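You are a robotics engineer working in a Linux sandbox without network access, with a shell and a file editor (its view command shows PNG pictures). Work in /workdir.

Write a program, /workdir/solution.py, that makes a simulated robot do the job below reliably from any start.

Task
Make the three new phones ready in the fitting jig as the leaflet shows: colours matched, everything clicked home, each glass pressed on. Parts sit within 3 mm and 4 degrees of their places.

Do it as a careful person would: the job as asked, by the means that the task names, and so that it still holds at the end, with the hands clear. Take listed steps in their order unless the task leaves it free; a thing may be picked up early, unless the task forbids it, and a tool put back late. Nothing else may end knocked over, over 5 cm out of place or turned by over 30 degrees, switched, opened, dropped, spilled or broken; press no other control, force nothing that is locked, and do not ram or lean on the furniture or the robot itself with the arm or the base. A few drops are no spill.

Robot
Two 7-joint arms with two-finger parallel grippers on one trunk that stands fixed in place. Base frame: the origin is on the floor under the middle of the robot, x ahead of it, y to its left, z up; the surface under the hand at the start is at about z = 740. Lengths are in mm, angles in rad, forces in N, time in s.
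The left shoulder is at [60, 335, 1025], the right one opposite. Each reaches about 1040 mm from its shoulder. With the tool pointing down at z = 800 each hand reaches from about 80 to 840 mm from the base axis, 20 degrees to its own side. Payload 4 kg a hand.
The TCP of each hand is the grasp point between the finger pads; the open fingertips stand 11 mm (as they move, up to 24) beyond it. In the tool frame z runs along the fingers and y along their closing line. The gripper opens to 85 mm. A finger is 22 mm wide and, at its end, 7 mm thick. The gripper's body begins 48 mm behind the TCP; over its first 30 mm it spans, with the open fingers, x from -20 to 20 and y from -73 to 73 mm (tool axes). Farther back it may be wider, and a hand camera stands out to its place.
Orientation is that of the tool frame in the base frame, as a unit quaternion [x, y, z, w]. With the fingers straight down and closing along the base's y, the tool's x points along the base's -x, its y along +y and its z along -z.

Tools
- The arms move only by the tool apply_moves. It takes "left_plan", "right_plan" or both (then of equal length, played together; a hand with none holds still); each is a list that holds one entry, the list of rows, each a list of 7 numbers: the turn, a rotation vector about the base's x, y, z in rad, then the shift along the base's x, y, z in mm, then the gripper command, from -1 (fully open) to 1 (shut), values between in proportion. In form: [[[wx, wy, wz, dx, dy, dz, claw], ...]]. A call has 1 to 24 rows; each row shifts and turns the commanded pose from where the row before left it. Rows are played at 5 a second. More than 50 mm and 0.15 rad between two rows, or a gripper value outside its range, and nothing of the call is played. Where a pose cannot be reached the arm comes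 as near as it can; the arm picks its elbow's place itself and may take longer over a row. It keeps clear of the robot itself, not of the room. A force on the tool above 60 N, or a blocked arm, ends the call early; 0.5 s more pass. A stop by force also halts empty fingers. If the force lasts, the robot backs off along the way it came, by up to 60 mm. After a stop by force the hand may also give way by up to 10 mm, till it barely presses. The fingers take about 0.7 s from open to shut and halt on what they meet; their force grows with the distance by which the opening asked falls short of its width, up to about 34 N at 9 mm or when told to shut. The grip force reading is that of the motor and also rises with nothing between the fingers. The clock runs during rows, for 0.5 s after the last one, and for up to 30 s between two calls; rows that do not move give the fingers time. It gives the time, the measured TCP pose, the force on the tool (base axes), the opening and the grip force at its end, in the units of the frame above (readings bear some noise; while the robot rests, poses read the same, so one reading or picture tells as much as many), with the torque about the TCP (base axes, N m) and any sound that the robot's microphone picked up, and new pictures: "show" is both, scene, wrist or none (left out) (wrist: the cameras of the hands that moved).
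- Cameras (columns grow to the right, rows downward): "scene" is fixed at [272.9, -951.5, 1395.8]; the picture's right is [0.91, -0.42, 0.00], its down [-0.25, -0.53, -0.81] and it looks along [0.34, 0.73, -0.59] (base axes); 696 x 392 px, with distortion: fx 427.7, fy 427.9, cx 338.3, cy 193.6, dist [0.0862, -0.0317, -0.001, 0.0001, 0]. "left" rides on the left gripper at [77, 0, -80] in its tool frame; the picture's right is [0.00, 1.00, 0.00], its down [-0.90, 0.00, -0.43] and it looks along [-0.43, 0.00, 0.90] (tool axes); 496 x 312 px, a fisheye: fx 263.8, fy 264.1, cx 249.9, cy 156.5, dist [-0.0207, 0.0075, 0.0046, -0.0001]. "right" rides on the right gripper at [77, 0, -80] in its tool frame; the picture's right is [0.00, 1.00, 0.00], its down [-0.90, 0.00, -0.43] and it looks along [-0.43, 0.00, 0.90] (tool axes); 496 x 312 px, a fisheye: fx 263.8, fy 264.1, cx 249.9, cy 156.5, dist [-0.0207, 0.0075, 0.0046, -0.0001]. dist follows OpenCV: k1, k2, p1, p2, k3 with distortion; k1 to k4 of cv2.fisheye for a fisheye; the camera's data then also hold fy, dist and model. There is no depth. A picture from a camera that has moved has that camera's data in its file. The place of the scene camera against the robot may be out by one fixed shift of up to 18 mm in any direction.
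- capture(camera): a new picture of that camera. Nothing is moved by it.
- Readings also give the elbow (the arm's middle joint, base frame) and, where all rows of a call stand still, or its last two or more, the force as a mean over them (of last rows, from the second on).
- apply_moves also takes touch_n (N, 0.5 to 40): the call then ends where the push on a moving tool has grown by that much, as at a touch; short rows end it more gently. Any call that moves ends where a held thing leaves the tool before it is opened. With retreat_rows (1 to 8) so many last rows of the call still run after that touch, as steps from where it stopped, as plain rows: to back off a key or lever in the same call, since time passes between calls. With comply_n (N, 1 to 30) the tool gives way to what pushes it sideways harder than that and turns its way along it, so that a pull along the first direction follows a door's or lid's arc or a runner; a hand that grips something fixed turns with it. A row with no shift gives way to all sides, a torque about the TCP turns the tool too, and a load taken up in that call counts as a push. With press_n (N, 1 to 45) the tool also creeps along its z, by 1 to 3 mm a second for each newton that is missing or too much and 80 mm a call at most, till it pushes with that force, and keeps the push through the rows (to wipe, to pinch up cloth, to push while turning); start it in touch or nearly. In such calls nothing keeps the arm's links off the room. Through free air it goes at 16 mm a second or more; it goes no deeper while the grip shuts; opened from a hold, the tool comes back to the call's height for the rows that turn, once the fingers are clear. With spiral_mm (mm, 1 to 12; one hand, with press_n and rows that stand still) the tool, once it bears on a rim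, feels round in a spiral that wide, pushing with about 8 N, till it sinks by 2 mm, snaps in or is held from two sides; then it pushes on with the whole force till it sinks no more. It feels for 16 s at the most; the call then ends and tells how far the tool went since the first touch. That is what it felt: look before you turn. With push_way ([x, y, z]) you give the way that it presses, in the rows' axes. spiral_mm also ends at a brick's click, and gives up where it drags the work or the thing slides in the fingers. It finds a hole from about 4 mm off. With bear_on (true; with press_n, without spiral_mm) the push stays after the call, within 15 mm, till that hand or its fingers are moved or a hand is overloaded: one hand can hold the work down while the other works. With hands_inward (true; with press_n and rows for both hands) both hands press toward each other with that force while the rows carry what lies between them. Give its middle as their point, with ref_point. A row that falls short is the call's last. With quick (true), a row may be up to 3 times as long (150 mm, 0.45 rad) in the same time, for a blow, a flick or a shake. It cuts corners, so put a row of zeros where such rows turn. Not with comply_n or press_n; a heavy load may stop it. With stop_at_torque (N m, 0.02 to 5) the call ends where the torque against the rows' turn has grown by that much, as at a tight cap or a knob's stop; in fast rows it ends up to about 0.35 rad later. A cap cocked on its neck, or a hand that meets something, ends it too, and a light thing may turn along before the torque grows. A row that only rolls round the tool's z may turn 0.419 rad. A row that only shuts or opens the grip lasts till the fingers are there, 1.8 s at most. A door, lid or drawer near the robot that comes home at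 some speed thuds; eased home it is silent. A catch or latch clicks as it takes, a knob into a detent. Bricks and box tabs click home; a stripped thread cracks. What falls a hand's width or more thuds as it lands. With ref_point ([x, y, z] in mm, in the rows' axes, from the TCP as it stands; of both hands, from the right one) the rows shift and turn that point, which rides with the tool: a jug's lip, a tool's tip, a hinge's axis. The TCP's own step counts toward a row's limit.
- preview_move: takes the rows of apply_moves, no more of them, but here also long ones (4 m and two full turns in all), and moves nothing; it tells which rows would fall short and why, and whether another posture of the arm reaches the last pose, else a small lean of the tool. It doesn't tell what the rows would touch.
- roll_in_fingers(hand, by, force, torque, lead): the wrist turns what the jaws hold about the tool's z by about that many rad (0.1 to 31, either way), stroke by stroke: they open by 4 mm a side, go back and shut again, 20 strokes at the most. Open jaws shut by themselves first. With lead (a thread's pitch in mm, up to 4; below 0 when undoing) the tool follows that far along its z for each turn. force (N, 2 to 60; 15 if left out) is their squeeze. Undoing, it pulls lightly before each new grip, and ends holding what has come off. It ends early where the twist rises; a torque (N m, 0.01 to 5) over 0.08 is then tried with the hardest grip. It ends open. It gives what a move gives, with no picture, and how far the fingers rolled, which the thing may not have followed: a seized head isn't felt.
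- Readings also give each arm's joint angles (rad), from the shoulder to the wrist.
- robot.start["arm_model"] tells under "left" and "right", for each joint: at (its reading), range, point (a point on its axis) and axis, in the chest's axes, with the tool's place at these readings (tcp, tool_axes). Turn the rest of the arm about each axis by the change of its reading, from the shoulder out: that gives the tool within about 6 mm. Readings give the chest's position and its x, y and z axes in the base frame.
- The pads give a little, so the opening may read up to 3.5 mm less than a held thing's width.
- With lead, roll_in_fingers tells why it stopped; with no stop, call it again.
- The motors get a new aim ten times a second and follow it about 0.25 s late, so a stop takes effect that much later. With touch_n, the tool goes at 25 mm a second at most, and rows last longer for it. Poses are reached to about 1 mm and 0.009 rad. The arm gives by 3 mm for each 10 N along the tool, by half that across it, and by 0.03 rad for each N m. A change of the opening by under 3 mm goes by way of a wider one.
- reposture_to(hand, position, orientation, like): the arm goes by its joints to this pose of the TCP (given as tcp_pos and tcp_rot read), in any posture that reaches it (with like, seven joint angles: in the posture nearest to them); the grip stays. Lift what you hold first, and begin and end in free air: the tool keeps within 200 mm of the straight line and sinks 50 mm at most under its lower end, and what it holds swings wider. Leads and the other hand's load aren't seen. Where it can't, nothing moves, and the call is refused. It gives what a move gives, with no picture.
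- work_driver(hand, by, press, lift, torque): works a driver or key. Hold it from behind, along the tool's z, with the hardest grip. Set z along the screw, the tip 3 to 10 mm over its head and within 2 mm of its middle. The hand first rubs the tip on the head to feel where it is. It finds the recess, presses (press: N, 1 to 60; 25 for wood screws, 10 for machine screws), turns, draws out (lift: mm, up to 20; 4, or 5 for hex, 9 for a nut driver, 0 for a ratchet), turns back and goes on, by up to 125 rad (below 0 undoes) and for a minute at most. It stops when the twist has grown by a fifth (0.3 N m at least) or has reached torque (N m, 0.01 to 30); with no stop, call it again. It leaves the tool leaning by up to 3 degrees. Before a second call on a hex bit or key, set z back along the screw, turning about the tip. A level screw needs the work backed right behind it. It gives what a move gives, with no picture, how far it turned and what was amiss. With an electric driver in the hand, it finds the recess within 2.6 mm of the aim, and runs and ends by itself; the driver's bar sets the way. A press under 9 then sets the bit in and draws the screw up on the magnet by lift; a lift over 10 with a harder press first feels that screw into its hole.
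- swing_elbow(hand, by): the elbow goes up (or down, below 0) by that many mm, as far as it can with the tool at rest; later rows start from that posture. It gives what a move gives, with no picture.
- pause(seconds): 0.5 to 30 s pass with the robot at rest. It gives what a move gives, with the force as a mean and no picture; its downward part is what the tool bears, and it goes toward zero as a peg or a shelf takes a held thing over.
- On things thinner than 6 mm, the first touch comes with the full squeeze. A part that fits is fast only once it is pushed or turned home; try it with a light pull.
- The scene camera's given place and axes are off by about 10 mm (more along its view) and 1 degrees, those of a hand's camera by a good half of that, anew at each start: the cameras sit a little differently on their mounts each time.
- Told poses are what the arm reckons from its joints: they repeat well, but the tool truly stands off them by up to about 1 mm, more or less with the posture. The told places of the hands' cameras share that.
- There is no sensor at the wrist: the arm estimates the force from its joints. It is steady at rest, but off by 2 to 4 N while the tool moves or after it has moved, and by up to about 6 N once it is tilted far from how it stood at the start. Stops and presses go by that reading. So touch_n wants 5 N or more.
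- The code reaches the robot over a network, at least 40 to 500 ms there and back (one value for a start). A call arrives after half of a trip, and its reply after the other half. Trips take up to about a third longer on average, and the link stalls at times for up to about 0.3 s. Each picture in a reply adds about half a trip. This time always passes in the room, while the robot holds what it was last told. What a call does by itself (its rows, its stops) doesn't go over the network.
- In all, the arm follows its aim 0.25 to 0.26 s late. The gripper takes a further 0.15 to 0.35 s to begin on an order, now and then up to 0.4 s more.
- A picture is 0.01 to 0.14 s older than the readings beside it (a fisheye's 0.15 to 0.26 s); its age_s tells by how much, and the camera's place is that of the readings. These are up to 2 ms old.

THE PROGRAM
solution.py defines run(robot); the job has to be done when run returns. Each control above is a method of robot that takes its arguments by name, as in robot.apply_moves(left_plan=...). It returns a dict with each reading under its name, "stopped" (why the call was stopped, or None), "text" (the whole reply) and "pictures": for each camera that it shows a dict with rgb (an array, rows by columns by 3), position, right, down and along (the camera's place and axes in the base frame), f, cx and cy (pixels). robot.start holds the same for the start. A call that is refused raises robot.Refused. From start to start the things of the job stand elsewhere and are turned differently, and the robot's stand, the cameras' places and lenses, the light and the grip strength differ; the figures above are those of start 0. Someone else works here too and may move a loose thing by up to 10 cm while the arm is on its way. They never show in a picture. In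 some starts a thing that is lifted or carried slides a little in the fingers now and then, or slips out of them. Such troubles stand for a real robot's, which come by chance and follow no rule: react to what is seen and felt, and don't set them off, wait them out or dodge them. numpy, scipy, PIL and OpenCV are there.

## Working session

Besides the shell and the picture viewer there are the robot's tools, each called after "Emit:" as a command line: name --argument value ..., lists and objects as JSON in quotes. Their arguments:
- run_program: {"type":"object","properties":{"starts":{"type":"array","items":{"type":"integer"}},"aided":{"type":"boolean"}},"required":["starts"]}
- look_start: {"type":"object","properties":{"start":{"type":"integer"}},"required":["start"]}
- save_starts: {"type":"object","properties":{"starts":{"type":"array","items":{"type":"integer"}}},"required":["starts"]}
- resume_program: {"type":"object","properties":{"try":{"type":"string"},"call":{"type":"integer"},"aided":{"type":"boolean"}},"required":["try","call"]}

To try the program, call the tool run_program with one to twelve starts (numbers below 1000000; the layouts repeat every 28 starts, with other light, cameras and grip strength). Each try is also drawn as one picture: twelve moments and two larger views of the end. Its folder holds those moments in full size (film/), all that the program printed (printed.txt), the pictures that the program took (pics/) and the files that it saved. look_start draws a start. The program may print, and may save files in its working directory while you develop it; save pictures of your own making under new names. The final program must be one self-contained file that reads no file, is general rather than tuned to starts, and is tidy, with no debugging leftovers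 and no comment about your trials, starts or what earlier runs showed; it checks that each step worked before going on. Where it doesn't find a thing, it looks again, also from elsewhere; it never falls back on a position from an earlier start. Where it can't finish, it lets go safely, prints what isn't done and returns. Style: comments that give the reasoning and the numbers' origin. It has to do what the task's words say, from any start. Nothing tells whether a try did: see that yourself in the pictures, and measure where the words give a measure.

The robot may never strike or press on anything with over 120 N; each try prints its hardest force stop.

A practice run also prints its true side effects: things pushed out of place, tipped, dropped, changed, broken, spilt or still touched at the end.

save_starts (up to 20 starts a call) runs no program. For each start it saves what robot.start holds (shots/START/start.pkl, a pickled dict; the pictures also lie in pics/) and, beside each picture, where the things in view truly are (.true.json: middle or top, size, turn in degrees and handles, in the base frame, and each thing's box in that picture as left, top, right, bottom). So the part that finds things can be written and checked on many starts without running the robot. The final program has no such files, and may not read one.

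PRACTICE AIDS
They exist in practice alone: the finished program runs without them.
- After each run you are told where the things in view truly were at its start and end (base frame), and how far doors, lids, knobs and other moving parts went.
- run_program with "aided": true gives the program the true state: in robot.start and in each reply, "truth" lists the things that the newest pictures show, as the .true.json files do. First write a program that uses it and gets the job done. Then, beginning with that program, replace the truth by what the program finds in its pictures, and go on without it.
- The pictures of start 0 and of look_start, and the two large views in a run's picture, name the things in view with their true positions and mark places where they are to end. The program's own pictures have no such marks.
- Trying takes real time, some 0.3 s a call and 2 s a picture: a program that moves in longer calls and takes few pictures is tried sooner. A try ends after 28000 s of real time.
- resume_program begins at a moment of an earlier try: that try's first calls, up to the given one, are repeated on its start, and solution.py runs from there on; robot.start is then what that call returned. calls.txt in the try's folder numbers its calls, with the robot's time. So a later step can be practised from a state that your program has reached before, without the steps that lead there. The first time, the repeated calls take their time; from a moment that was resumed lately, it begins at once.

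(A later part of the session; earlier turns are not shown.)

```bash
cd /workdir && cat src/g_room.py src/h_flat.py
```

```text
# ---------------------------------------------------------------- the room

FIELD = np.array([600.0, -50.0, TABLE]), (320, 660)    # what the hands can work on: middle, half sizes
# Where each hand's camera looks from 280 mm up; the pictures overlap by a part's length.
SURVEY = {"left": [(440, 430), (440, 200), (720, 430), (720, 200), (740, 0)],
          "right": [(440, -20), (440, -240), (440, -470), (720, -500), (720, -260)]}


def gaps(points, boxes):
    """How near the points come to each box; below 0 inside it."""
    x, y, yaw, half_x, half_y, top = np.array(boxes).T
    dx, dy, cos, sin = points[:, :1] - x, points[:, 1:2] - y, np.cos(yaw), np.sin(yaw)
    return np.maximum(np.maximum(abs(dx * cos + dy * sin) - half_x, abs(dy * cos - dx * sin) - half_y),
                      points[:, 2:] - top).min(0)


def crowding(points, boxes, inside=np.inf):
    """A cost that begins 3 mm from an obstacle, and jumps by `inside` within one."""
    room = gaps(points, boxes)
    return float((np.maximum(1 - room / 3, 0) ** 2).sum()) + (inside if room.min() < 0 else 0)


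def same_place(pose, share, other):
    """Whether a fit is that of the thing at another pose. Shifted along it, most edges still match."""
    x, y, _ = abs(other.local(pose.p))
    return abs(np.sin(pose.yaw - other.yaw)) < 0.15 and y < 8 and x < (8 if share > 0.8 else 70)


@dataclass(eq=False)
class Loose:
    """A flat part that is not home yet, where it was last seen or let go."""
    part: Part
    pose: Pose
    missed: int = 0                    # how many grips at it have failed

    def overlaps(self, other):
        outline = self.pose.place(rounded_outline(*self.part.size[:2], self.part.size[3], 6.0)[0])
        return (rounded_distance(other.pose.local(outline), *other.part.size[:2], other.part.size[3]).min() < 0
                or flat_distance(self.pose.p, other.pose.p) < 20)


class Strap:
    """A strap as it was last seen: its button's pose, and points along its cord."""

    def __init__(self, colour):
        self.colour, self.name = colour, f"{colour} strap's button"
        self.pose, self.cord = None, np.zeros((1, 3))
        self.missed = 0                # how many grips at it have failed in a row
        self.pinned = False

    @property
    def awkward(self):
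        """Whether the button had better be laid anew than be tried again as it lies."""
        return self.missed >= 2


class Room:
    """What is known about the table and the things on it."""

    def __init__(self, robot):
        self.ear = Ear()
        self.earlier = 0               # how many of the ear's sounds came before the present step
        self.hands = [Hand(robot, side, self.ear) for side in ("left", "right")]
        self.hand = self.hands[1]      # the one at work; the other one is parked
        self.bays, self.holder = {}, None
        self.survey, self.stands, self.loose = None, [], []
        self.seated = {colour: [] for colour in COLOURS}
        self.straps = {colour: Strap(colour) for colour in COLOURS}
        self.rounds = 0                # how often the table has been surveyed anew
        self.blanks = []               # places that proved to hold no such thing: name, point

    @property
    def heard(self):
        """The last sound of the present step, or None."""
        return self.ear.sounds[-1] if len(self.ear.sounds) > self.earlier else None

    @property
    def clicked(self):
        return self.heard == "snap"

    @property
    def joint_lost(self):
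        """Whether fewer joints hold, by the ear's count, than the finished steps have made."""
        return self.ear.joints < (sum(part.snaps for parts in self.seated.values() for part in parts)
                                  + sum(strap.pinned for strap in self.straps.values()))

    def begin_step(self):
        self.earlier = len(self.ear.sounds)

    def use(self, hand):
        self.other(hand).park()
        self.hand = hand
        return hand

    def other(self, hand):
        return self.hands[hand is self.hands[0]]

    def hand_near(self, point):
        """The hand at work, unless the point lies well on the other one's side."""
        if self.hand.sign * point[1] < -60:
            self.use(self.other(self.hand))
        return self.hand

    def learn(self):
        """Calibrate both cameras, find the fixed things, and note where the loose ones lie."""
        close, wide = [], []
        for hand in self.hands:
            hand.untangle()
        for hand in self.hands[::-1]:
            close += calibrate(self.use(hand))
            wide += self.sweep(hand)
        self.survey = Survey(wide)
        self.bays, self.holder = read_labels(close), find_holder(close)
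        leaflet = find_leaflet(close + wide, self.holder)
        for hand in self.hands:
            hand.leaflet = hand.jig @ leaflet
        # Bumpers before phones, as their stand, seen through them, is dark and has a phone's shape.
        for part in (*map(Case, COLOURS), Bumper(), Phone(), Glass()):
            self.search(part)
        self.note_straps()

    def sweep(self, hand, height=280.0, aside=0.0):
        hand.set_opening(OPEN)
        views = []
        for x, y in SURVEY[hand.side]:
            hand.travel(hand.view_pose(np.array([x, y, TABLE]), height, aside=aside), 900)
            views.append(hand.look())
        return views

    def look_round(self):
        """Survey the table anew, each time from other places."""
        self.rounds += 1
        height, aside = 240 + 20 * (self.rounds % 3), 0.15 * (-1) ** self.rounds
        hands = self.hand, self.other(self.hand)
        self.survey = Survey([view for hand in hands for view in self.sweep(self.use(hand), height, aside)])

    def withdraw(self):
        for hand in self.hands:
            hand.park()

    # -- places, as a hand reckons them

    def bay(self, hand, colour, part):
        return hand.jig @ Pose.level(0, self.bays[colour], part.seat)

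    def hole(self, hand, colour):
        """The hole in the strap holder behind that colour's bay."""
        return (hand.jig @ self.holder).place([0, HOLE_PITCH * np.sign(self.bays[colour]), 0])

    def eyelet(self, hand, colour):
        return self.bay(hand, colour, Case).place(Case.EYELET)

    def obstacles(self, but=None):
        """Boxes round all that is known, but for one loose part or strap."""
        jig = self.hand.jig
        boxes = [[0, 0, 0, 9999, 9999, TABLE], *self.stands, box(jig, 0, 0, *np.divide(JIG_SIZE, 2), 0),
                 box(jig @ self.holder, 0, 0, 12, 120, 0)]
        for y, end, side in product(BAYS, (1, -1), (1, -1)):    # the bays' corner brackets
            boxes += [box(jig, 56 * end, y + 34.5 * side, 13, 2.5, 5), box(jig, 66.5 * end, y + 28 * side, 2.5, 9, 5)]
        for colour, parts in self.seated.items():
            boxes += [b for part in parts for b in part.boxes(self.bay(self.hand, colour, part))]
        boxes += [b for thing in self.loose if thing is not but for b in thing.part.boxes(thing.pose)]
        return boxes + [box(Pose.level(*strap.pose.p), 0, 0, 8, 8, 8)
                        for strap in self.straps.values() if strap is not but and strap.pose is not None]

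    def free_spot(self, near, half_x, half_y, but=None):
        """A bare place of that size on the table before the jig, within both hands' reach."""
        boxes = self.obstacles(but)[1:]
        cords = np.concatenate([strap.cord for strap in self.straps.values() if strap is not but])
        area = level_grid([0, 0, 0], half_x, half_y, 10.0).reshape(-1, 3)
        spots = level_grid([420, 0, TABLE], 60, 240, 20.0).reshape(-1, 3)

        def merit(spot):
            on_cord = np.max(abs(cords - spot)[:, :2] - [half_x, half_y], axis=1).min()
            return min(gaps(spot + area - 20 * Z, boxes).min(), on_cord, 10) - 0.01 * flat_distance(spot, near)
        return max(spots, key=merit)

    def spare_place(self, thing):
        """A pose on the table with room for a flat part and the fingers beside it."""
        return Pose.level(*self.free_spot(np.array([440, 0, TABLE]), 75, 50, but=thing))

    # -- finding things in the survey

    def is_blank(self, name, point):
        return any(name == other and flat_distance(point, place) < 30 for other, place in self.blanks)

    def in_bay(self, pose, share):
        """Whether a fit is that of a bay: a pad, or a part that is home."""
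        return any(same_place(pose, share, self.hand.jig @ Pose.level(0, y, 0)) for y in BAYS)

    def is_other(self, thing, pose, share):
        """Whether a fit is that of another loose part, or of one of the same kind that is home."""
        others = [other.pose for other in self.loose if other is not thing]
        others += [self.bay(self.hand, colour, part) for colour, parts in self.seated.items()
                   for part in parts if part.name == thing.part.name]
        return any(same_place(pose, share, other) for other in others)

    def behind_leaflet(self, points):
        """The leaflet stands up, so in a chart of the table it covers a widening strip."""
        q = self.hand.leaflet.local(points)
        return (q[..., 0] > 0) & (abs(q[..., 1]) < LEAFLET_HALF + 0.7 * q[..., 0])

    def search(self, part):
        """Note the likeliest parts of that kind in the survey, as many as are still wanted."""
        home = [other.name for parts in self.seated.values() for other in parts].count(part.name)
        count = (1 if isinstance(part, Case) else 3) - home
        self.loose = [thing for thing in self.loose if thing.part.name != part.name]
        found = [hit for height in {TABLE, TABLE + part.rest} for hit in part.spot(self.survey, *FIELD, height)]
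        roughs = [rough for _, rough in sorted(found, key=lambda hit: -hit[0])
                  if not self.behind_leaflet(rough.p) and not self.is_blank(part.name, rough.p)]
        # From so high up the marks may not show. Most parts lie level, while false fits tend to lean.
        fits = [part.settle(rough, self.survey.view_of(rough.p), unmarked=0.75) for rough in roughs[:14]]
        things = []
        for pose, share in sorted(fits, key=lambda fit: -fit[1] * (1 if fit[0].tilt < 0.02 else 0.7)):
            thing = Loose(part, pose)
            if (len(things) < count and share > 0.3 and not self.in_bay(pose, share) and not self.is_other(thing, pose, share)
                    and all(flat_distance(pose.p, other.pose.p) > 20 for other in things)):
                things.append(thing)
                self.loose.append(thing)
                if part.rest and abs(pose.p[2] - TABLE - part.rest) < 3 and pose.tilt < 0.05 and not self.rounds:
                    self.stands += part.stand(pose)

    def strap_patches(self, source, colour, centre, reach):
        """Patches of that colour, apart from its case and the print, the most strap-like first.

        Each comes as its thickest point, where the button should be, and all its points.
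        """
        grid = level_grid([*centre[:2], TABLE + 10], *reach, 1.5)
        value, seen = source.chart(colour, grid)
        label = self.hand.jig.local(grid) - [-77, self.bays[colour], 0]
        mask = (value > 0.5) & seen & ~self.behind_leaflet(grid) & (rounded_distance(label, 14, 56, 1) > 2)
        cases = [thing.pose for thing in self.loose if thing.part.feature == colour]
        for case in cases + [self.bay(self.hand, colour, Case)] * bool(self.seated[colour]):
            mask &= rounded_distance(case.local(grid), 127, 62, 9) > 5
            mask &= flat_distance(grid, case.place(Case.EYELET)) > 11
        mask = cv2.morphologyEx(mask.astype(np.uint8), cv2.MORPH_OPEN, np.ones((2, 2)))
        depth = cv2.distanceTransform(mask, cv2.DIST_L2, 3)
        count, labels = cv2.connectedComponents(cv2.dilate(mask, np.ones((7, 7))))
        patches = []
        for inside in ((labels == k) & (mask > 0) for k in range(1, count)):
            area = inside.sum() * 1.5 ** 2
            if 100 < area < 3000:      # a whole strap covers about 1000 square mm
                patches.append((abs(np.log(area / 1000)), grid[inside][depth[inside].argmax()], grid[inside][::5]))
        return [patch[1:] for patch in sorted(patches, key=lambda patch: patch[0])]

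    def note_straps(self):
        """Note where the survey shows the straps."""
        for strap in self.straps.values():
            for _, points in self.strap_patches(self.survey, strap.colour, *FIELD)[:1]:
                strap.cord = points


# ---------------------------------------------------------------- fitting the flat parts

CARRY = TABLE + 85                     # TCP height at which a part clears a tab that stands in the jig


@dataclass
class Hold:
    """A way to take a thing: the hand, its pose at the thing, and its pose in the thing's frame."""
    hand: Hand
    tool: Pose
    grip: Pose
    thing: object
    width: float
    opening: float                     # of the fingers as they come down, and as they let go

    @property
    def firm(self):
        """Whether the opening is the thing's width; the pads give by a few tenths."""
        return abs(self.hand.width - self.width) < min(2.5, 0.6 * self.width)


def plan_part(room, thing, goal_for):
    """The best Hold for taking a part to goal_for(hand) without a new grip, or None."""
    part, boxes = thing.part, room.obstacles(but=thing)
    pitches = np.arange(-part.steepest, part.steepest + 0.01, 0.07)
    best, hold = np.inf, None
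    for way, (spot, height, bite_cost), flip, pitch in product((thing.pose, thing.pose.reversed())[:1 + part.two_ways],
                                                               part.bites, (0, np.pi), pitches):
        grip = part.grip(spot, height, flip, pitch)
        for hand, roll, (tight, slack) in product(room.hands, part.rolls, enumerate(part.slacks)):
            tool = way.varied([0, 0, 0.5 * part.size[1] * abs(roll), 1000 * roll, 0, 0]) @ grip
            cost = (bite_cost + (pitch / 0.15) ** 2 + 30 * abs(roll) + 0.1 * flip + 1.5 * tight
                    + 0.5 * (hand is not room.hand) + hand.strain(tool) + hand.strain(goal_for(hand) @ grip))
            if cost < best and hand.leaflet_gap(tool, OPEN) > 5:
                cost += crowding(tool.place(hand_sweep(part.width + slack, part.width)), boxes, inside=6)
                if cost < best:
                    best, hold = cost, Hold(hand, tool, grip, thing, part.width, part.width + slack)
    return hold


def find_again(room, thing, view):
    """Bring a part's pose up to date; someone may have moved it by 10 cm. False if it is gone."""
    part = thing.part
    fits = [part.settle(thing.pose, view)]
    if fits[0][1] < 0.75 or room.is_other(thing, *fits[0]):
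        hits = [hit for height in {TABLE, TABLE + part.rest, JIG_TOP + part.seat}
                for hit in part.spot(view, thing.pose.p, (120, 120), height)]
        fits += [part.settle(rough, view) for _, rough in sorted(hits, key=lambda hit: -hit[0])[:10]]
    fits = [(pose, share) for pose, share in fits if share > 0.5 and not room.is_other(thing, pose, share)]
    if fits:
        thing.pose = likeliest(fits)[0]
    return bool(fits)


def look_aside(thing, first):
    """Take a second picture 60 mm to the side of the first, for a part's height and tilt."""
    hand = first.hand
    side = np.sign((hand.shoulder - thing.pose.p) @ heading(hand.yaw + np.pi / 2))
    hand.travel(hand.view_pose(thing.pose.p, 170, 0.25, 0.35 * side, hand.yaw), CARRY)
    pose, share = thing.part.triangulate(thing.pose, [first, hand.look()])
    if share > 0.5:
        thing.pose = pose


def look_for(room, thing, hold):
    """Look at a part from over its grip, and failing that from higher up."""
    hand = room.use(hold.hand) if hold else room.hand_near(thing.pose.p)
    hand.set_opening(OPEN)
    poses = [hand.view_pose(thing.pose.p, height, back) for height, back in ((190, 0.3), (280, 0.4))]
    for pose in [hand.drawn_in(hold.tool.raised(70)), *poses] if hold else poses:
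        hand.travel(pose, CARRY)
        view = hand.look()
        if find_again(room, thing, view):
            if not isinstance(thing.part, Glass):
                look_aside(thing, view)
            return
    room.loose.remove(thing)
    room.blanks.append((thing.part.name, thing.pose.p))
    raise Setback(f"the {thing.part.name} is not where it was")


def take_part(room, thing, goal_for):
    """Grip a part and lift it. Gives the Hold, or None if no hand can take it to that goal."""
    part = thing.part
    look_for(room, thing, plan_part(room, thing, goal_for))
    hold = plan_part(room, thing, goal_for)
    if hold is None:
        return None
    hand = room.use(hold.hand)
    hand.set_opening(hold.opening)
    hand.travel(hold.tool.raised(part.size[2] + 6), CARRY)
    # A last look from just above: it is the most exact, and shows if the part has been moved.
    pose, share = part.refit(thing.pose, hand.look())
    if part.two_ways and pose.R[:, 0] @ thing.pose.R[:, 0] < 0:
        pose = pose.reversed()
    change = pose @ thing.pose.inverse()
    if share < 0.5 or np.linalg.norm(pose.p - thing.pose.p) > 8 or abs(change.yaw) > 0.15:
        raise Setback(f"the {part.name} has moved")
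    thing.pose, hold.tool = pose, change @ hold.tool
    thing.missed += 1
    hand.move(hold.tool.raised(part.size[2] + 4))
    if hand.descend(hold.tool, touch=7, step=3.0) > 2.5:
        raise Setback(f"the fingers met something over the {part.name}")
    hand.set_opening(part.squeeze)
    if not hold.firm:
        raise Setback(f"the fingers missed the {part.name}")
    hand.load, thing.missed = hold, 0
    hand.lift(6)
    # Where it overlaps another part, it is drawn away from that, so as not to turn it over.
    away = sum((unit((pose.p - other.pose.p) * [1, 1, 0]) for other in room.loose
                if other is not thing and other.overlaps(thing)), np.zeros(3))
    if away.any():
        hand.move(hand.drawn_in(hand.aim.shifted(40 * unit(away) + 8 * Z)), 10.0)
    return hold


def carry_part(hold, goal):
    """Bring the held part over its goal, and see how far it has slid in the fingers. Gives the picture."""
    hand, part = hold.hand, hold.thing.part
    hand.travel(hand.drawn_in((goal @ hold.grip).raised(part.hover)), CARRY)
    if not hold.firm:
        raise Setback(f"the {part.name} has slipped out")
    view = hand.look()
    pose = part.in_hand(hand.pose @ hold.grip.inverse(), view)
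    if pose is not None:
        hold.grip = pose.inverse() @ hand.pose
    return view


def lower_part(hold, goal):
    """Bring the held part down at its goal till it touches. Gives the tool's pose for it to be home."""
    tool = goal @ hold.grip
    hold.hand.home_in(tool.raised(8))  # the rims that it goes between are up to 6 high
    hold.hand.descend(tool.raised(-3), touch=5, step=1.2)
    return tool


def let_go(hold):
    """Open the fingers and rise. Notes where the thing was left."""
    hand = hold.hand
    hold.thing.pose = hand.pose @ hold.grip.inverse()
    hand.set_opening(hold.opening)
    hand.load = None
    hand.lift(45)


def put_aside(room, hold):
    """Lay the held part on the table before the jig, where either hand can grip it anew."""
    goal = room.spare_place(hold.thing)
    carry_part(hold, goal)
    lower_part(hold, goal)
    let_go(hold)


def misfit(thing, goal, view):
    """How far the ends of a part that was let go are off its goal, in the worst of the three
    directions; endless if it isn't to be seen there."""
    pose, share = thing.part.fit(goal, view)
    if share < 0.5:
        return np.inf
    thing.pose = pose
    ends = np.array([-X, X]) * thing.part.size[0] / 2
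    return abs(goal.local(pose.place(ends * np.sign(pose.R[:, 0] @ goal.R[:, 0]))) - ends).max()


def push_on(room, point_for, opening, force, rows=5):
    """Push down on point_for(hand) with the tips of the empty fingers, as upright as may be."""
    def choice(hand, flip, lean):
        axes = tool_axes(hand.jig.yaw + flip, -lean * Y)
        tool = Pose(point_for(hand) + FINGER_HALF * np.sin(lean) * Z - tip_reach(opening) * axes[:, 2], axes)
        return (lean / 0.15) ** 2 + 0.1 * flip + (hand is not room.hand) + hand.strain(tool), hand, tool

    _, hand, tool = min((choice(*way) for way in product(room.hands, (0, np.pi), np.arange(0, 0.5, 0.04))),
                        key=lambda found: found[0])
    room.use(hand).set_opening(opening)
    hand.travel(tool.raised(6), CARRY)
    hand.move(tool.raised(6))
    hand.descend(tool.raised(-2))
    hand.press(force, rows)
    hand.lift(45)


def push_part(room, part, colour, along=0.0):
    """Push on a part that lies in its bay."""
    push_on(room, lambda hand: room.bay(hand, colour, part).place([along, 0, part.size[2]]), part.astride, part.push)


def click_part(room, hold, colour):
    """Press a case, a phone or a bumper home."""
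    hand, thing, part = hold.hand, hold.thing, hold.thing.part
    goal = room.bay(hand, colour, part)
    carry_part(hold, goal)
    tool = lower_part(hold, goal)
    if not room.clicked:
        hand.press(part.push)
    if not room.clicked and hand.pose.p[2] > tool.p[2] + 2.2:    # it stands on a rim
        hand.press(part.push, spiral_mm=3)
    let_go(hold)
    miss = misfit(thing, goal, hand.look())
    for along in (0, -35, 35):
        if part.snaps and not room.clicked and miss < 4.5:
            push_part(room, part, colour, along)
    if part.snaps and not room.clicked:
        raise Setback(f"the {part.name} did not click home")
    # The pictures are out by up to 3.5 in the bay; a part on top of its brackets is 5 too high.
    if miss > 4.5 and not (part.snaps and miss == np.inf):
        raise Setback(f"the {part.name} does not lie right")


def inside_bumper(room, view, colour):
    """The place for a glass, by the bumper in a picture; the case has some play in its bay."""
    goal = room.bay(view.hand, colour, Glass)
    bumper, share = fit_edges(Bumper(), room.bay(view.hand, colour, Bumper), [view], LEVEL)
    return Pose.level(*bumper.p[:2], goal.p[2], bumper.yaw) if share > 0.5 and flat_distance(bumper.p, goal.p) < 4 else goal


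def lay_glass(room, hold, colour):
    """Lay a glass into its bumper, where it has 1.6 to spare all round, and press it on.

    It is pressed only once it is seen to lie inside: on the rim it would prise the bumper off.
    """
    thing, glass = hold.thing, hold.thing.part

    def check(limit):
        view = room.hand.look()
        if misfit(thing, inside_bumper(room, view, colour), view) > limit:
            raise Setback("the glass does not lie inside its bumper")

    view = carry_part(hold, room.bay(hold.hand, colour, glass))
    lower_part(hold, inside_bumper(room, view, colour))
    let_go(hold)
    check(1.8)
    push_on(room, lambda hand: room.bay(hand, colour, glass).place(0.7 * Z), glass.astride, glass.push, rows=15)
    check(2.6)


def seat_part(room, thing, colour):
    """Take a part to a bay and press it home; a Setback if it isn't."""
    part = thing.part
    hold = take_part(room, thing, lambda hand: room.bay(hand, colour, part))
    if hold is None:
        hold = take_part(room, thing, lambda hand: room.spare_place(thing))
        if hold is not None:
            put_aside(room, hold)
        raise Setback(f"no hand can take the {part.name} to its bay in one go")
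    (lay_glass if isinstance(part, Glass) else click_part)(room, hold, colour)
    room.loose.remove(thing)
    room.seated[colour].append(part)


def fit_part(room, part, colour):
    """One try at fitting a part of that kind in a bay."""
    def known():
        return [thing for thing in room.loose if thing.part.name == part.name]

    if all(thing.missed >= 2 for thing in known()):
        room.look_round()
        room.search(part)
    if not known():
        raise Setback(f"no {part.name} is to be seen")
    goal = room.bay(room.hand, colour, part)
    # First one that lies in the bay's way; of two that overlap, the one that lies askew is on top.
    seat_part(room, max(known(), key=lambda thing: (
        thing.overlaps(Loose(part, goal)), -thing.missed,
        any(thing.overlaps(other) for other in known() if other is not thing) * abs(np.sin(thing.pose.yaw - goal.yaw)),
        -flat_distance(thing.pose.p, goal.p))), colour)
```

```bash
cd /workdir && cat src/f_buttons.py; ls x; ls
```

```text
# ---------------------------------------------------------------- the strap buttons
# A button is a cylinder, 14 wide and 14 high, on a pin 6 long; its strap, a loop of 4 mm
# cord, leaves it 10 under the top. Its frame lies in the cylinder's middle, with z toward
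# the top and x toward the strap.

BUTTON_RADIUS, BUTTON_HALF, PIN, PIN_RADIUS = 7.0, 7.0, 6.0, 2.3
BEARINGS = 12                          # directions that edges are sorted into


def edge_maps(view):
    """For each direction, how clearly an edge across it runs through each pixel (0 to 1).

    Any change of colour or shade counts, as a button may lie in a case of its own colour.
    """
    log = cv2.GaussianBlur(np.log(view.rgb), (0, 0), 0.7)
    du, dv = (cv2.Sobel(log, -1, *order, ksize=3) / 8 for order in ((1, 0), (0, 1)))
    angles = np.arange(BEARINGS) * np.pi / BEARINGS
    across = np.array([np.linalg.norm(np.cos(a) * du + np.sin(a) * dv, axis=2) for a in angles], np.float32)
    strongest = across.max(0)
    grain = 2.5 * np.median(strongest[view.clear > 0]) + 0.01
    scale = cv2.dilate(strongest, np.ones((3, 3))) + grain
    return np.maximum(across - 0.7 * np.roll(across, BEARINGS // 2, 0), 0) / scale


def hides(button, eye, points):
    """Whether a button's cylinder lies between the points and the eye; with -eye, behind them."""
    way = unit(eye - points)[..., None, :] * np.arange(1.0, 30, 1.5)[:, None]
    x, y, z = np.moveaxis(button.local(points[..., None, :] + way), -1, 0)
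    return ((np.hypot(x, y) < BUTTON_RADIUS) & (abs(z) < BUTTON_HALF)).any(-1)


class ButtonView:
    """Scores guesses of a button's pose against one picture."""

    def __init__(self, view, colour):
        # Glare can wash a button's top out and shift its hue toward that of the light.
        saturation, hue = view.chroma
        washed = (ramp(view.rgb.max(2), 0.9, 1.1) * ramp(saturation, 0.08, 0.16) * ramp(saturation, 0.55, 0.4)
                  * ramp(abs(wrap(hue - HUES[colour][0])), 0.9, 0.7))
        self.view, self.colour = view, np.maximum(view.feature(colour), washed)
        self.edges = np.concatenate(edge_maps(view))    # stacked, so that one look-up serves all
        # How deep each pixel lies within the colour; the pin's speck on a button's foot is filled in.
        filled = (cv2.blur(self.colour, (3, 3)) > 0.3).astype(np.uint8)
        _, labels, stats, _ = cv2.connectedComponentsWithStats(1 - filled)
        filled[(stats[:, 2:4].max(1) < 20)[labels]] = 1
        self.depth = cv2.distanceTransform(filled, cv2.DIST_L2, 3)

    def lens(self, centres):
        """Pixels of the centres, pixels per mm round them, and unit vectors to the camera."""
        uv = self.view.project(centres[:, None] + np.vstack([np.zeros(3), np.eye(3)]))
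        return uv[:, 0], uv[:, 1:] - uv[:, :1], unit(self.view.camera.p - centres)

    def edge_at(self, uv, tangent):
        bearing = np.round((np.arctan2(tangent[..., 1], tangent[..., 0]) / np.pi + 0.5) * BEARINGS) % BEARINGS
        rows = len(self.colour)
        return sample(self.edges, np.stack([uv[..., 0], uv[..., 1].clip(0, rows - 1) + rows * bearing], -1))

    def blob(self, centres):
        """Whether the picture shows each centre, and how well it is ringed by edges; -1 where
        the colour doesn't fill a disc round it, as on a bare cord."""
        uv, slopes, _ = self.lens(centres)
        scale = np.linalg.norm(slopes, axis=(1, 2)) / np.sqrt(2)
        angles = np.arange(16) * np.pi / 8
        ring = np.stack([np.cos(angles), np.sin(angles)], 1)
        ringed = np.max([self.edge_at(uv[:, None] + radius * scale[:, None, None] * ring, ring[:, ::-1] * [-1, 1])
                         for radius in (7.0, 8.0, 9.0, 10.0)], 0).mean(1)
        return sample(self.view.clear, uv) > 0.99, np.where(sample(self.depth, uv) > 3.2 * scale, ringed, -1)

    def score(self, centres, axes):
        """How much of each cylinder's outline and rim is seen, less what speaks against it."""
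        uv, slopes, to_eye = self.lens(centres)
        facing = (axes * to_eye).sum(1, keepdims=True)
        near = axes * np.where(facing < 0, -1, 1)       # toward the end whose face is seen
        side = unit(np.cross(near, to_eye) + 1e-6)
        front = np.cross(side, near)
        a, s, f = (np.einsum("ni,nij->nj", vector, slopes)[:, None] for vector in (near, side, front))
        uv = uv[:, None]

        def rim(angles, end, radius=BUTTON_RADIUS):
            cos, sin = np.cos(angles)[:, None], np.sin(angles)[:, None]
            return uv + end * a + radius * (cos * f + sin * s), cos * s - sin * f

        steps = np.linspace(-5, 5, 5)[:, None]
        parts = [rim((np.arange(20) + 0.5) * np.pi / 10, BUTTON_HALF),
                 rim((np.arange(10) - 4.5) * np.pi / 10, -BUTTON_HALF),
                 *((uv + steps * a + way * BUTTON_RADIUS * s, a + 0 * steps) for way in (1, -1))]
        points, tangents = (np.concatenate(column, 1) for column in zip(*parts))
        # Each point counts by the length of edge that it stands for.
        lengths = np.linalg.norm(tangents, axis=2) * np.r_[[BUTTON_RADIUS * np.pi / 10] * 30, [2.5] * 10]
        weights = lengths * (sample(self.view.clear, points) > 0.99)
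        outline = (self.edge_at(points, tangents) * weights).sum(1) / np.maximum(weights.sum(1), 0.7 * lengths.sum(1))
        ring = np.arange(8) * np.pi / 4
        inside = np.concatenate([rim(ring, end, 5.0)[0] for end in (5.5, -5.5)], 1)
        foreign = ((1 - sample(self.colour, inside)) * sample(self.view.clear, inside)).mean(1)
        outside = np.concatenate([rim(ring[:5] - np.pi / 2 + (end > 0) * np.pi, end, 9.5)[0] for end in (8.5, -8.5)], 1)
        apart = ((1 - sample(self.colour, outside)) * sample(self.view.clear, outside)).mean(1)
        return outline - 0.5 * foreign + 0.12 * apart

    def pin(self, button):
        """How much speaks for a pin at the foot of that pose, or, below 0, against it.

        The pin is bare metal, light or dark by turns; it has an outline, and lacks the colour.
        """
        axis, eye = button.R[:, 2], self.view.camera.p
        side = PIN_RADIUS * unit(np.cross(axis, eye - button.p))
        stem = button.p - (BUTTON_HALF + np.linspace(1, PIN - 0.5, 6))[:, None] * axis
        uv = self.view.project(np.array([stem, stem + side, stem - side, stem + axis]))
        shown = ~hides(button, eye, stem) * sample(self.view.clear, uv[0])
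        outline = np.mean([self.edge_at(edge, uv[3] - uv[0]) for edge in uv[1:3]], 0)
        before_face = hides(button, 2 * button.p - eye, stem)
        return np.mean(shown * (outline - 0.25 + before_face * (0.5 - sample(self.colour, uv[0]))))


def joint_score(scorers, centres, axes):
    """The mean score over the pictures; one that doesn't show the place counts for a third."""
    seen = sum(sample(scorer.view.clear, scorer.view.project(centres)) for scorer in scorers)
    return sum(scorer.score(centres, axes) for scorer in scorers) / (seen + (len(scorers) - seen) / 3)


def axes_to_try():
    """Directions about 17 degrees apart, from upright to level."""
    return np.array([np.cos(tilt) * Z + np.sin(tilt) * heading(2 * np.pi * k / count)
                     for tilt, count in zip(np.linspace(0.01, np.pi / 2, 6), (1, 6, 12, 17, 20, 21))
                     for k in range(count)])


def polish_button(scorers, centre, axis):
    """Climb to the best score in ever smaller steps. Gives score, centre and axis."""
    moves = np.array(list(product((0, -1, 1), repeat=5)), float)
    for step in (1.0, 1.0, 0.6, 0.6, 0.35, 0.35, 0.2):
        first = unit(np.cross(axis, X + 0.3 * Y + 0.1 * Z))
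        centres = centre + step * moves[:, :3]
        axes = unit(axis + 0.13 * step * moves[:, 3:] @ np.array([first, np.cross(axis, first)]))
        scores = joint_score(scorers, centres, axes)
        scores -= 0.05 * np.maximum(TABLE + BUTTON_RADIUS - 1 - centres[:, 2], 0)    # not into the table
        centre, axis = centres[scores.argmax()], axes[scores.argmax()]
    return scores.max(), centre, axis


def button_frame(scorers, centre, axis):
    """Tell the top from the pin's end, and find the side on which the strap leaves."""
    ring = np.array([heading(a) for a in np.arange(24) * np.pi / 12])

    def reading(axis):
        frame = Pose(centre, turn(swing(Z, axis)))
        # A cord must show in all pictures; where the button is in line with it, that tells little.
        root = frame.place([radius * ring - 3 * Z for radius in (9.0, 10.5, 12.0)])
        pixels = [scorer.view.project(root) for scorer in scorers]
        cord = np.min([np.maximum(sample(scorer.colour, uv), 1 - sample(scorer.view.clear, uv))
                       for scorer, uv in zip(scorers, pixels)], 0).mean(0)
        eyes = [scorer.view.camera.p for scorer in scorers]
        hidden = np.mean([hides(frame, eye, root) | hides(frame, 2 * centre - eye, root) for eye in eyes], 0).mean(0)
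        cord = np.convolve(np.tile(cord * (1 - 0.7 * hidden), 3), np.hanning(5) / 2, "same")[24:48]
        strap = frame.R @ ring[cord.argmax()]
        pin = np.mean([scorer.pin(frame) for scorer in scorers]) + 0.05 * axis[2]
        pin -= 0.1 * max(TABLE - 2 - frame.place(-(BUTTON_HALF + PIN) * Z)[2], 0)    # not into the table
        return Pose(centre, np.column_stack([strap, np.cross(axis, strap), axis])), pin + 0.15 * cord.max()

    return likeliest([reading(axis), reading(-axis)])[0]


def find_button(views, colour, near, reach, avoid=()):
    """The pose of the button of that colour within `reach` of a point, and its score.

    It is not looked for at the points in `avoid`, such as a case's eyelet, which looks alike.
    """
    scorers = [ButtonView(view, colour) for view in views]
    level = level_grid([*near[:2], 0], reach, reach, 1.5).reshape(-1, 3)
    centres = np.concatenate([level + z * Z for z in np.arange(TABLE + 7, TABLE + 42, 2.0)])
    for point in avoid:
        centres = centres[np.linalg.norm(centres - point, axis=1) > 9]
    # Cheap tests first: the colour in every picture, then edges all round.
    pixels = [view.project(centres) for view in views]
    seen = np.array([sample(view.clear, uv) > 0.99 for view, uv in zip(views, pixels)])
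    coloured = np.array([sample(scorer.depth, uv) > 0.5 for scorer, uv in zip(scorers, pixels)])
    centres = centres[(coloured | ~seen).all(0) & (seen.sum(0) >= 2)]
    if len(centres) == 0:
        return None, 0.0
    seen, ringed = map(np.array, zip(*(scorer.blob(centres) for scorer in scorers)))
    centres = centres[np.argsort(-(ringed * seen).sum(0) / (seen.sum(0) + 1.5))[:500]]
    axes = axes_to_try()
    pairs = np.repeat(centres, len(axes), 0), np.tile(axes, (len(centres), 1))
    scores = np.concatenate([joint_score(scorers, pairs[0][some], pairs[1][some])
                             for some in np.array_split(np.arange(len(pairs[0])), 20)])
    tries = []
    for _ in range(6):
        best = scores.argmax()
        tries.append(polish_button(scorers, pairs[0][best], pairs[1][best]))
        alike = (np.linalg.norm(pairs[0] - pairs[0][best], axis=1) < 5) & (abs(pairs[1] @ pairs[1][best]) > 0.85)
        scores[alike] = -9
    score, centre, axis = max(tries, key=lambda found: found[0])
    return button_frame(scorers, centre, axis), score


btn
btn.pkl
btnreg.sh
btnstat.py
collect.py
dev.py
exp_glass.py
exp_holder.py
exp_rel.py
exp_short.py
exp_snag.py
exp_tug.py
jumps.py
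load.py
mkbtn.py
mock.py
mode.py
ov.sh
pics.py
putstat.py
src_ctx7
src_ctx8
src_ctx9
st.py
state.py
sub.py
takestat.py
tr.py
trace.py
zoom.py
build.py
calib0.py
geo.py
lib0.py
lib1.py
mont.py
pics
pr.sh
rot.py
runs
shots
solution.py
src
start0
t1.py
t10.py
t11.py
t12.py
t13.py
t14.py
t15.py
t16.py
t17.py
t18.py
t19.py
t2.py
t20.py
t21.py
t22.py
t23.py
t24.py
t25.py
t26.py
t27.py
t28.py
t29.py
t3.py
t30.py
t31.py
t32.py
t33.py
t4.py
t5.py
t6.py
t7.py
t8.py
t9.py
t_col.py
t_mask.py
tt.py
v
x
```

```bash
cd /workdir && cat x/exp_rel.py | head -60; cat x/sub.py; cat x/putstat.py; ls runs | tail -30
```

```text
def setup(robot):
    room=Room(robot)
    for h in room.hands:
        s=STATE[h.side]; h.mount=np.array(s['mount']); h.white=np.array(s['white']); h.jig=Pose(*map(np.array,s['jig']))
    return room
def tr(h,tag):
    v=h.look(); print(tag,'p%d'%v.n,h.pose.p,h.width,[(t['centre'],t['tilt']) for t in v.truth if t['name']=='strap button' and flat_distance(t['centre'],h.pose.p)<70])
def run(robot):
    room=setup(robot); h=min(room.hands,key=lambda h:h.width); h.opening=0.0
    tr(h,'held'); h.set_opening(WIDE); tr(h,'open')
    way=Z if MODE=='up' else -h.pose.R[:,2]
    for k in range(4):
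        h.play([[0,0,0,*(5*way)]]*2+[REST]); tr(h,f'back{k}')
    h.play([[0,0,0,0,0,15]]*3+[REST]); tr(h,'up')
def sub(p,a,b):
    p='/workdir/'+p; s=open(p).read(); assert s.count(a)==1,(p,a,s.count(a)); open(p,'w').write(s.replace(a,b))
def between(p,a,b,new):
    p='/workdir/'+p; s=open(p).read(); assert s.count(a)==1,(p,a,s.count(a)); i=s.index(a); j=s.index(b,i) if b else len(s); open(p,'w').write(s[:i]+new+s[j:])
import sys,re,glob
rows=[]
for d in sys.argv[1:]:
    try: L=[l.rstrip() for l in open(d+'/log.txt') if 'stops so far' not in l]
    except: continue
    last=None
    for i,l in enumerate(L):
        if 'button score' in l: last=l
        m=re.search(r'plan (\w+) pick (\d+) put (\d+) goal \[([^\]]*)\] y(\S+) t(\S+)',l)
        if not m or not last: continue
        g=[float(x) for x in m[4].split()]
        if g[0]<600: continue
        st=re.search(r'\] y(\S+) t([\d.]+)\| true-est \[([^\]]*)\] yaw (\S+) tilt (\S+)',last) or re.search(r'\] y(\S+) t([\d.]+)()()()',last)
        if float(st[2])<60: continue
        out=[];w='';touch=0
        for k in L[i+1:i+40]:
            if 'took w' in k: w=k.split()[-1]
            if 'TOUCH' in k: touch+=1
            if 'hole at' in k: out.append(k.strip())
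            if 'Setback' in k: out.append(k[9:60]); break
            if 'button score' in k:
                t=re.search(r't([\d.]+)(\||$)',k); out.append('-> tilt '+(t[1] if t else '?')); break
        rows.append((float(m[6]),abs(float(m[5])),f"{d[5:]:14s} from y{st[1]:>6s} t{st[2]:>5s} {m[1][0]} pick {m[2]:>2s} put {m[3]} goal {g[0]:.0f},{g[1]:4.0f} y{m[5]:>6s} t{m[6]:>4s} {w} touch {touch} {out}"))
for r in sorted(rows): print(r[2])
021_start68
021_start72
021_start73
021_start74
021_start75
022_start75
023_start73
024_start73
025_start73
026_start100
026_start101
026_start102
026_start103
026_start84
026_start85
026_start86
026_start90
026_start91
026_start93
026_start94
026_start99
027_start101
028_start112
028_start118
028_start123
028_start125
028_start126
028_start129
028_start130
028_start131
```

```bash
cd /workdir && grep -v "stops so far" runs/028_*131*/log.txt 2>/dev/null | head -60; ls runs/028* | head
```

```text
== park blue t=81.2 pic 24
   p24 button score 0.68 near [ 803.5 -216.5] [ 799.4 -219.3  753.1] y0.1 t15.6| true-est [ 0.7 -0.6 -0.2] yaw 8 tilt 12
   plan right pick 21 put 7 goal [743.2 -64.3 757. ] y0.0 t0.0
      >> l t 160.1 [845.  -48.2 788. ] ['TOUCH']
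      >> l t 162.4 [849.3 -52.  782.1] ['left_still pressing with: 20']
   steady left [849.3 -52.  782.1] F [-12.4, 3.5, 16.8]
      >> r t 164.6 [ 791.7 -220.2  803.7] ['left_still pressing with: 20']
      >> r t 170.9 [ 724.8 -221.3  805.7] ['left_still pressing with: 20']
   took w14.0
   hole at [ 0.2 -0.4  0.7]
   release [743.5 -64.7 757.7] y-0.1 t0.3 F [2.0, -0.8, 3.1] w14.0->56.0 joints 0
   p28 button score 0.69 near [743.5 -64.7] [743.1 -63.3 757.3] y-0.2 t6.4| true-est [-0.3 -0.9 -0.3] yaw 12 tilt 0
== park pink t=210.0 pic 31
   p31 button score 0.71 near [637.  239.5] [637.8 237.1 751.4] y160.1 t49.4| true-est [ 0.1 -1.1 -0.5] yaw 162 tilt 51
   plan right pick 34 put 14 goal [743.1  20.7 757. ] y-15.0 t0.0
   took w14.0
      >> r t 267.0 [738.   10.3 779.6] ['TOUCH']
   hole at [ 0.6 -0.3  0.8]
   release [743.6  20.4 757.7] y-14.7 t0.2 F [-0.2, -0.6, -0.3] w14.0->56.0 joints 0
   p35 button score 0.63 near [743.6  20.4] [743.5  20.9 757.1] y-15.0 t2.4| true-est [ 0.3 -1.  -0.1] yaw -13 tilt 0
== park green t=280.1 pic 38
   p38 button score 0.53 near [520.   98.5] [468.5 130.7 755.4] y59.4 t11.8| true-est [ 0.4  1.  -0.5] yaw 28 tilt 2
   p41 button score 0.67 near [468.5 130.7] [468.7 132.2 755. ] y45.1 t4.7| true-est [ 0.  -1.4 -0.1] yaw 28 tilt 2
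   plan right pick 8 put 7 goal [ 743.3 -149.3  757. ] y0.0 t0.0
   took w14.5
      >> r t 336.4 [ 743.2 -152.   781.9] ['TOUCH']
   hole at [ 0.8 -0.2  0.9]
   release [ 744.1 -149.5  757.9] y0.3 t0.1 F [0.6, -0.9, 1.2] w14.5->56.0 joints 0
   p45 button score 0.65 near [ 744.1 -149.5] [ 742.8 -149.   757.3] y-15.1 t5.3| true-est [-0.1 -0.  -0.3] yaw -17 tilt 0
== pink case -> pink t=348.7 pic 48
   p48 find True pink case [524.1 143.3 740. ] y1.9 t0.0 | true-est [-1.6 -0.5 -0.5] yaw 2 tilt 0
   stereo pink case [522.4 144.  740. ] y2.4 t0.0 | true-est [ 0.1 -1.4 -0.5] yaw 2 tilt 0
   took right w62.0 pitch 0 tool yaw 2 pink case [522.8 143.3 740. ] y1.9 t0.0 | true-est [-0.3 -0.6 -0.5] yaw 2 tilt 0
   p51 in hand [0.3 0.6 0. ] [ 0.  -0.   0.8] | true-est [ 0.1 -0.4  0.5] yaw 0 tilt 0
      >> r t 374.5 [595.3  35.  771.6] ['TOUCH']
   touch err [ 1.   0.  -0.1] rot [ 0.   2.  -6.1] F [-1.0, -1.4, 1.1]
      press 8.0 {} moved [-0.5 -0.1 -0.2] F [-0.9, -0.4, 4.3]
   release [622.1  35.4 751.7] y-0.3 t0.0 F [-0.9, -0.4, 4.3] w61.5->76.0 joints 0
   p52 misfit 1.3 goal [621.6  35.6 752. ] y0.1 t0.0 pink case [622.9  35.2 752. ] y-0.3 t0.0 | true-est [-1.4 -0.2 -0.5] yaw 0 tilt 0
== blue case -> blue t=381.1 pic 53
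   p53 find True blue case [476.7 358.3 740. ] y-21.6 t0.0 | true-est [ 0.4 -1.6 -0.5] yaw -22 tilt 0
   stereo blue case [477.  358.4 740. ] y-21.7 t0.0 | true-est [ 0.1 -1.6 -0.5] yaw -22 tilt 0
   took left w61.5 pitch 0 tool yaw 339 blue case [477.4 358.2 740. ] y-21.6 t0.0 | true-est [-0.4 -1.4 -0.5] yaw -22 tilt 0
   p56 in hand [0.3 0.2 0. ] [ 0.  -0.   2.1] | true-est [ 0.2 -0.9  1.3] yaw 0 tilt 0
   touch err [-0.1 -0.1 -1.3] rot [ 0.  -4.  -2.3] F [-0.9, -0.4, 2.7]
      press 8.0 {} moved [ 0.   0.  -0.1] F [0.2, -1.0, 4.2]
   release [622.6 -63.8 750.8] y-0.1 t0.3 F [0.2, -1.0, 4.2] w61.5->76.0 joints 0
   p57 misfit 1.2 goal [622.5 -63.6 752. ] y0.0 t0.0 blue case [623.8 -63.6 752. ] y-0.4 t0.0 | true-est [-1.3 -1.3 -0.5] yaw 0 tilt 0
== green case -> green t=434.0 pic 58
   p58 find True green case [591.  239.3 740. ] y-0.3 t0.0 | true-est [ 0.5 -1.3 -0.5] yaw -1 tilt 0
   stereo green case [591.  239.2 740. ] y-0.3 t0.0 | true-est [ 0.5 -1.2 -0.5] yaw -1 tilt 0
   took left w62.0 pitch 8 tool yaw -0 green case [591.6 239.7 740. ] y-0.2 t0.0 | true-est [-0.1 -1.6 -0.4] yaw -1 tilt 0
   p61 in hand [ 0.8  0.7 -1.6] [ 0.5  6.2 -1.5] | true-est [-0.1 -1.6  1.3] yaw 0 tilt 1
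   touch err [ 0.1  0.  -1.2] rot [-2.1 -6.   6. ] F [0.1, 1.2, 1.4]
      press 8.0 {} moved [-0.8  0.5 -0.6] F [-1.2, 2.1, 5.2]
   release [ 622.  -162.8  750.4] y0.4 t0.4 F [-1.2, 2.1, 5.2] w62.0->76.0 joints 0
   p62 misfit 4.1 goal [ 622.6 -163.6  752. ] y0.0 t0.0 green case [ 624.7 -162.3  748.8] y0.3 t1.0 | true-est [-3.3 -2.8  2.8] yaw 0 tilt 0
== phone -> pink t=465.2 pic 63
   p63 find True phone [768.1 179.4 751. ] y2.2 t0.0 | true-est [-0.1 -1.4 -0.1] yaw 2 tilt 0
   stereo phone [768.  179.4 751. ] y2.3 t0.0 | true-est [-0.  -1.4 -0.1] yaw 2 tilt 0
runs/028_start112:
calls.txt
film
film.png
log.txt
p000.pkl
p001.pkl
p002.pkl
p003.pkl
p004.pkl
```

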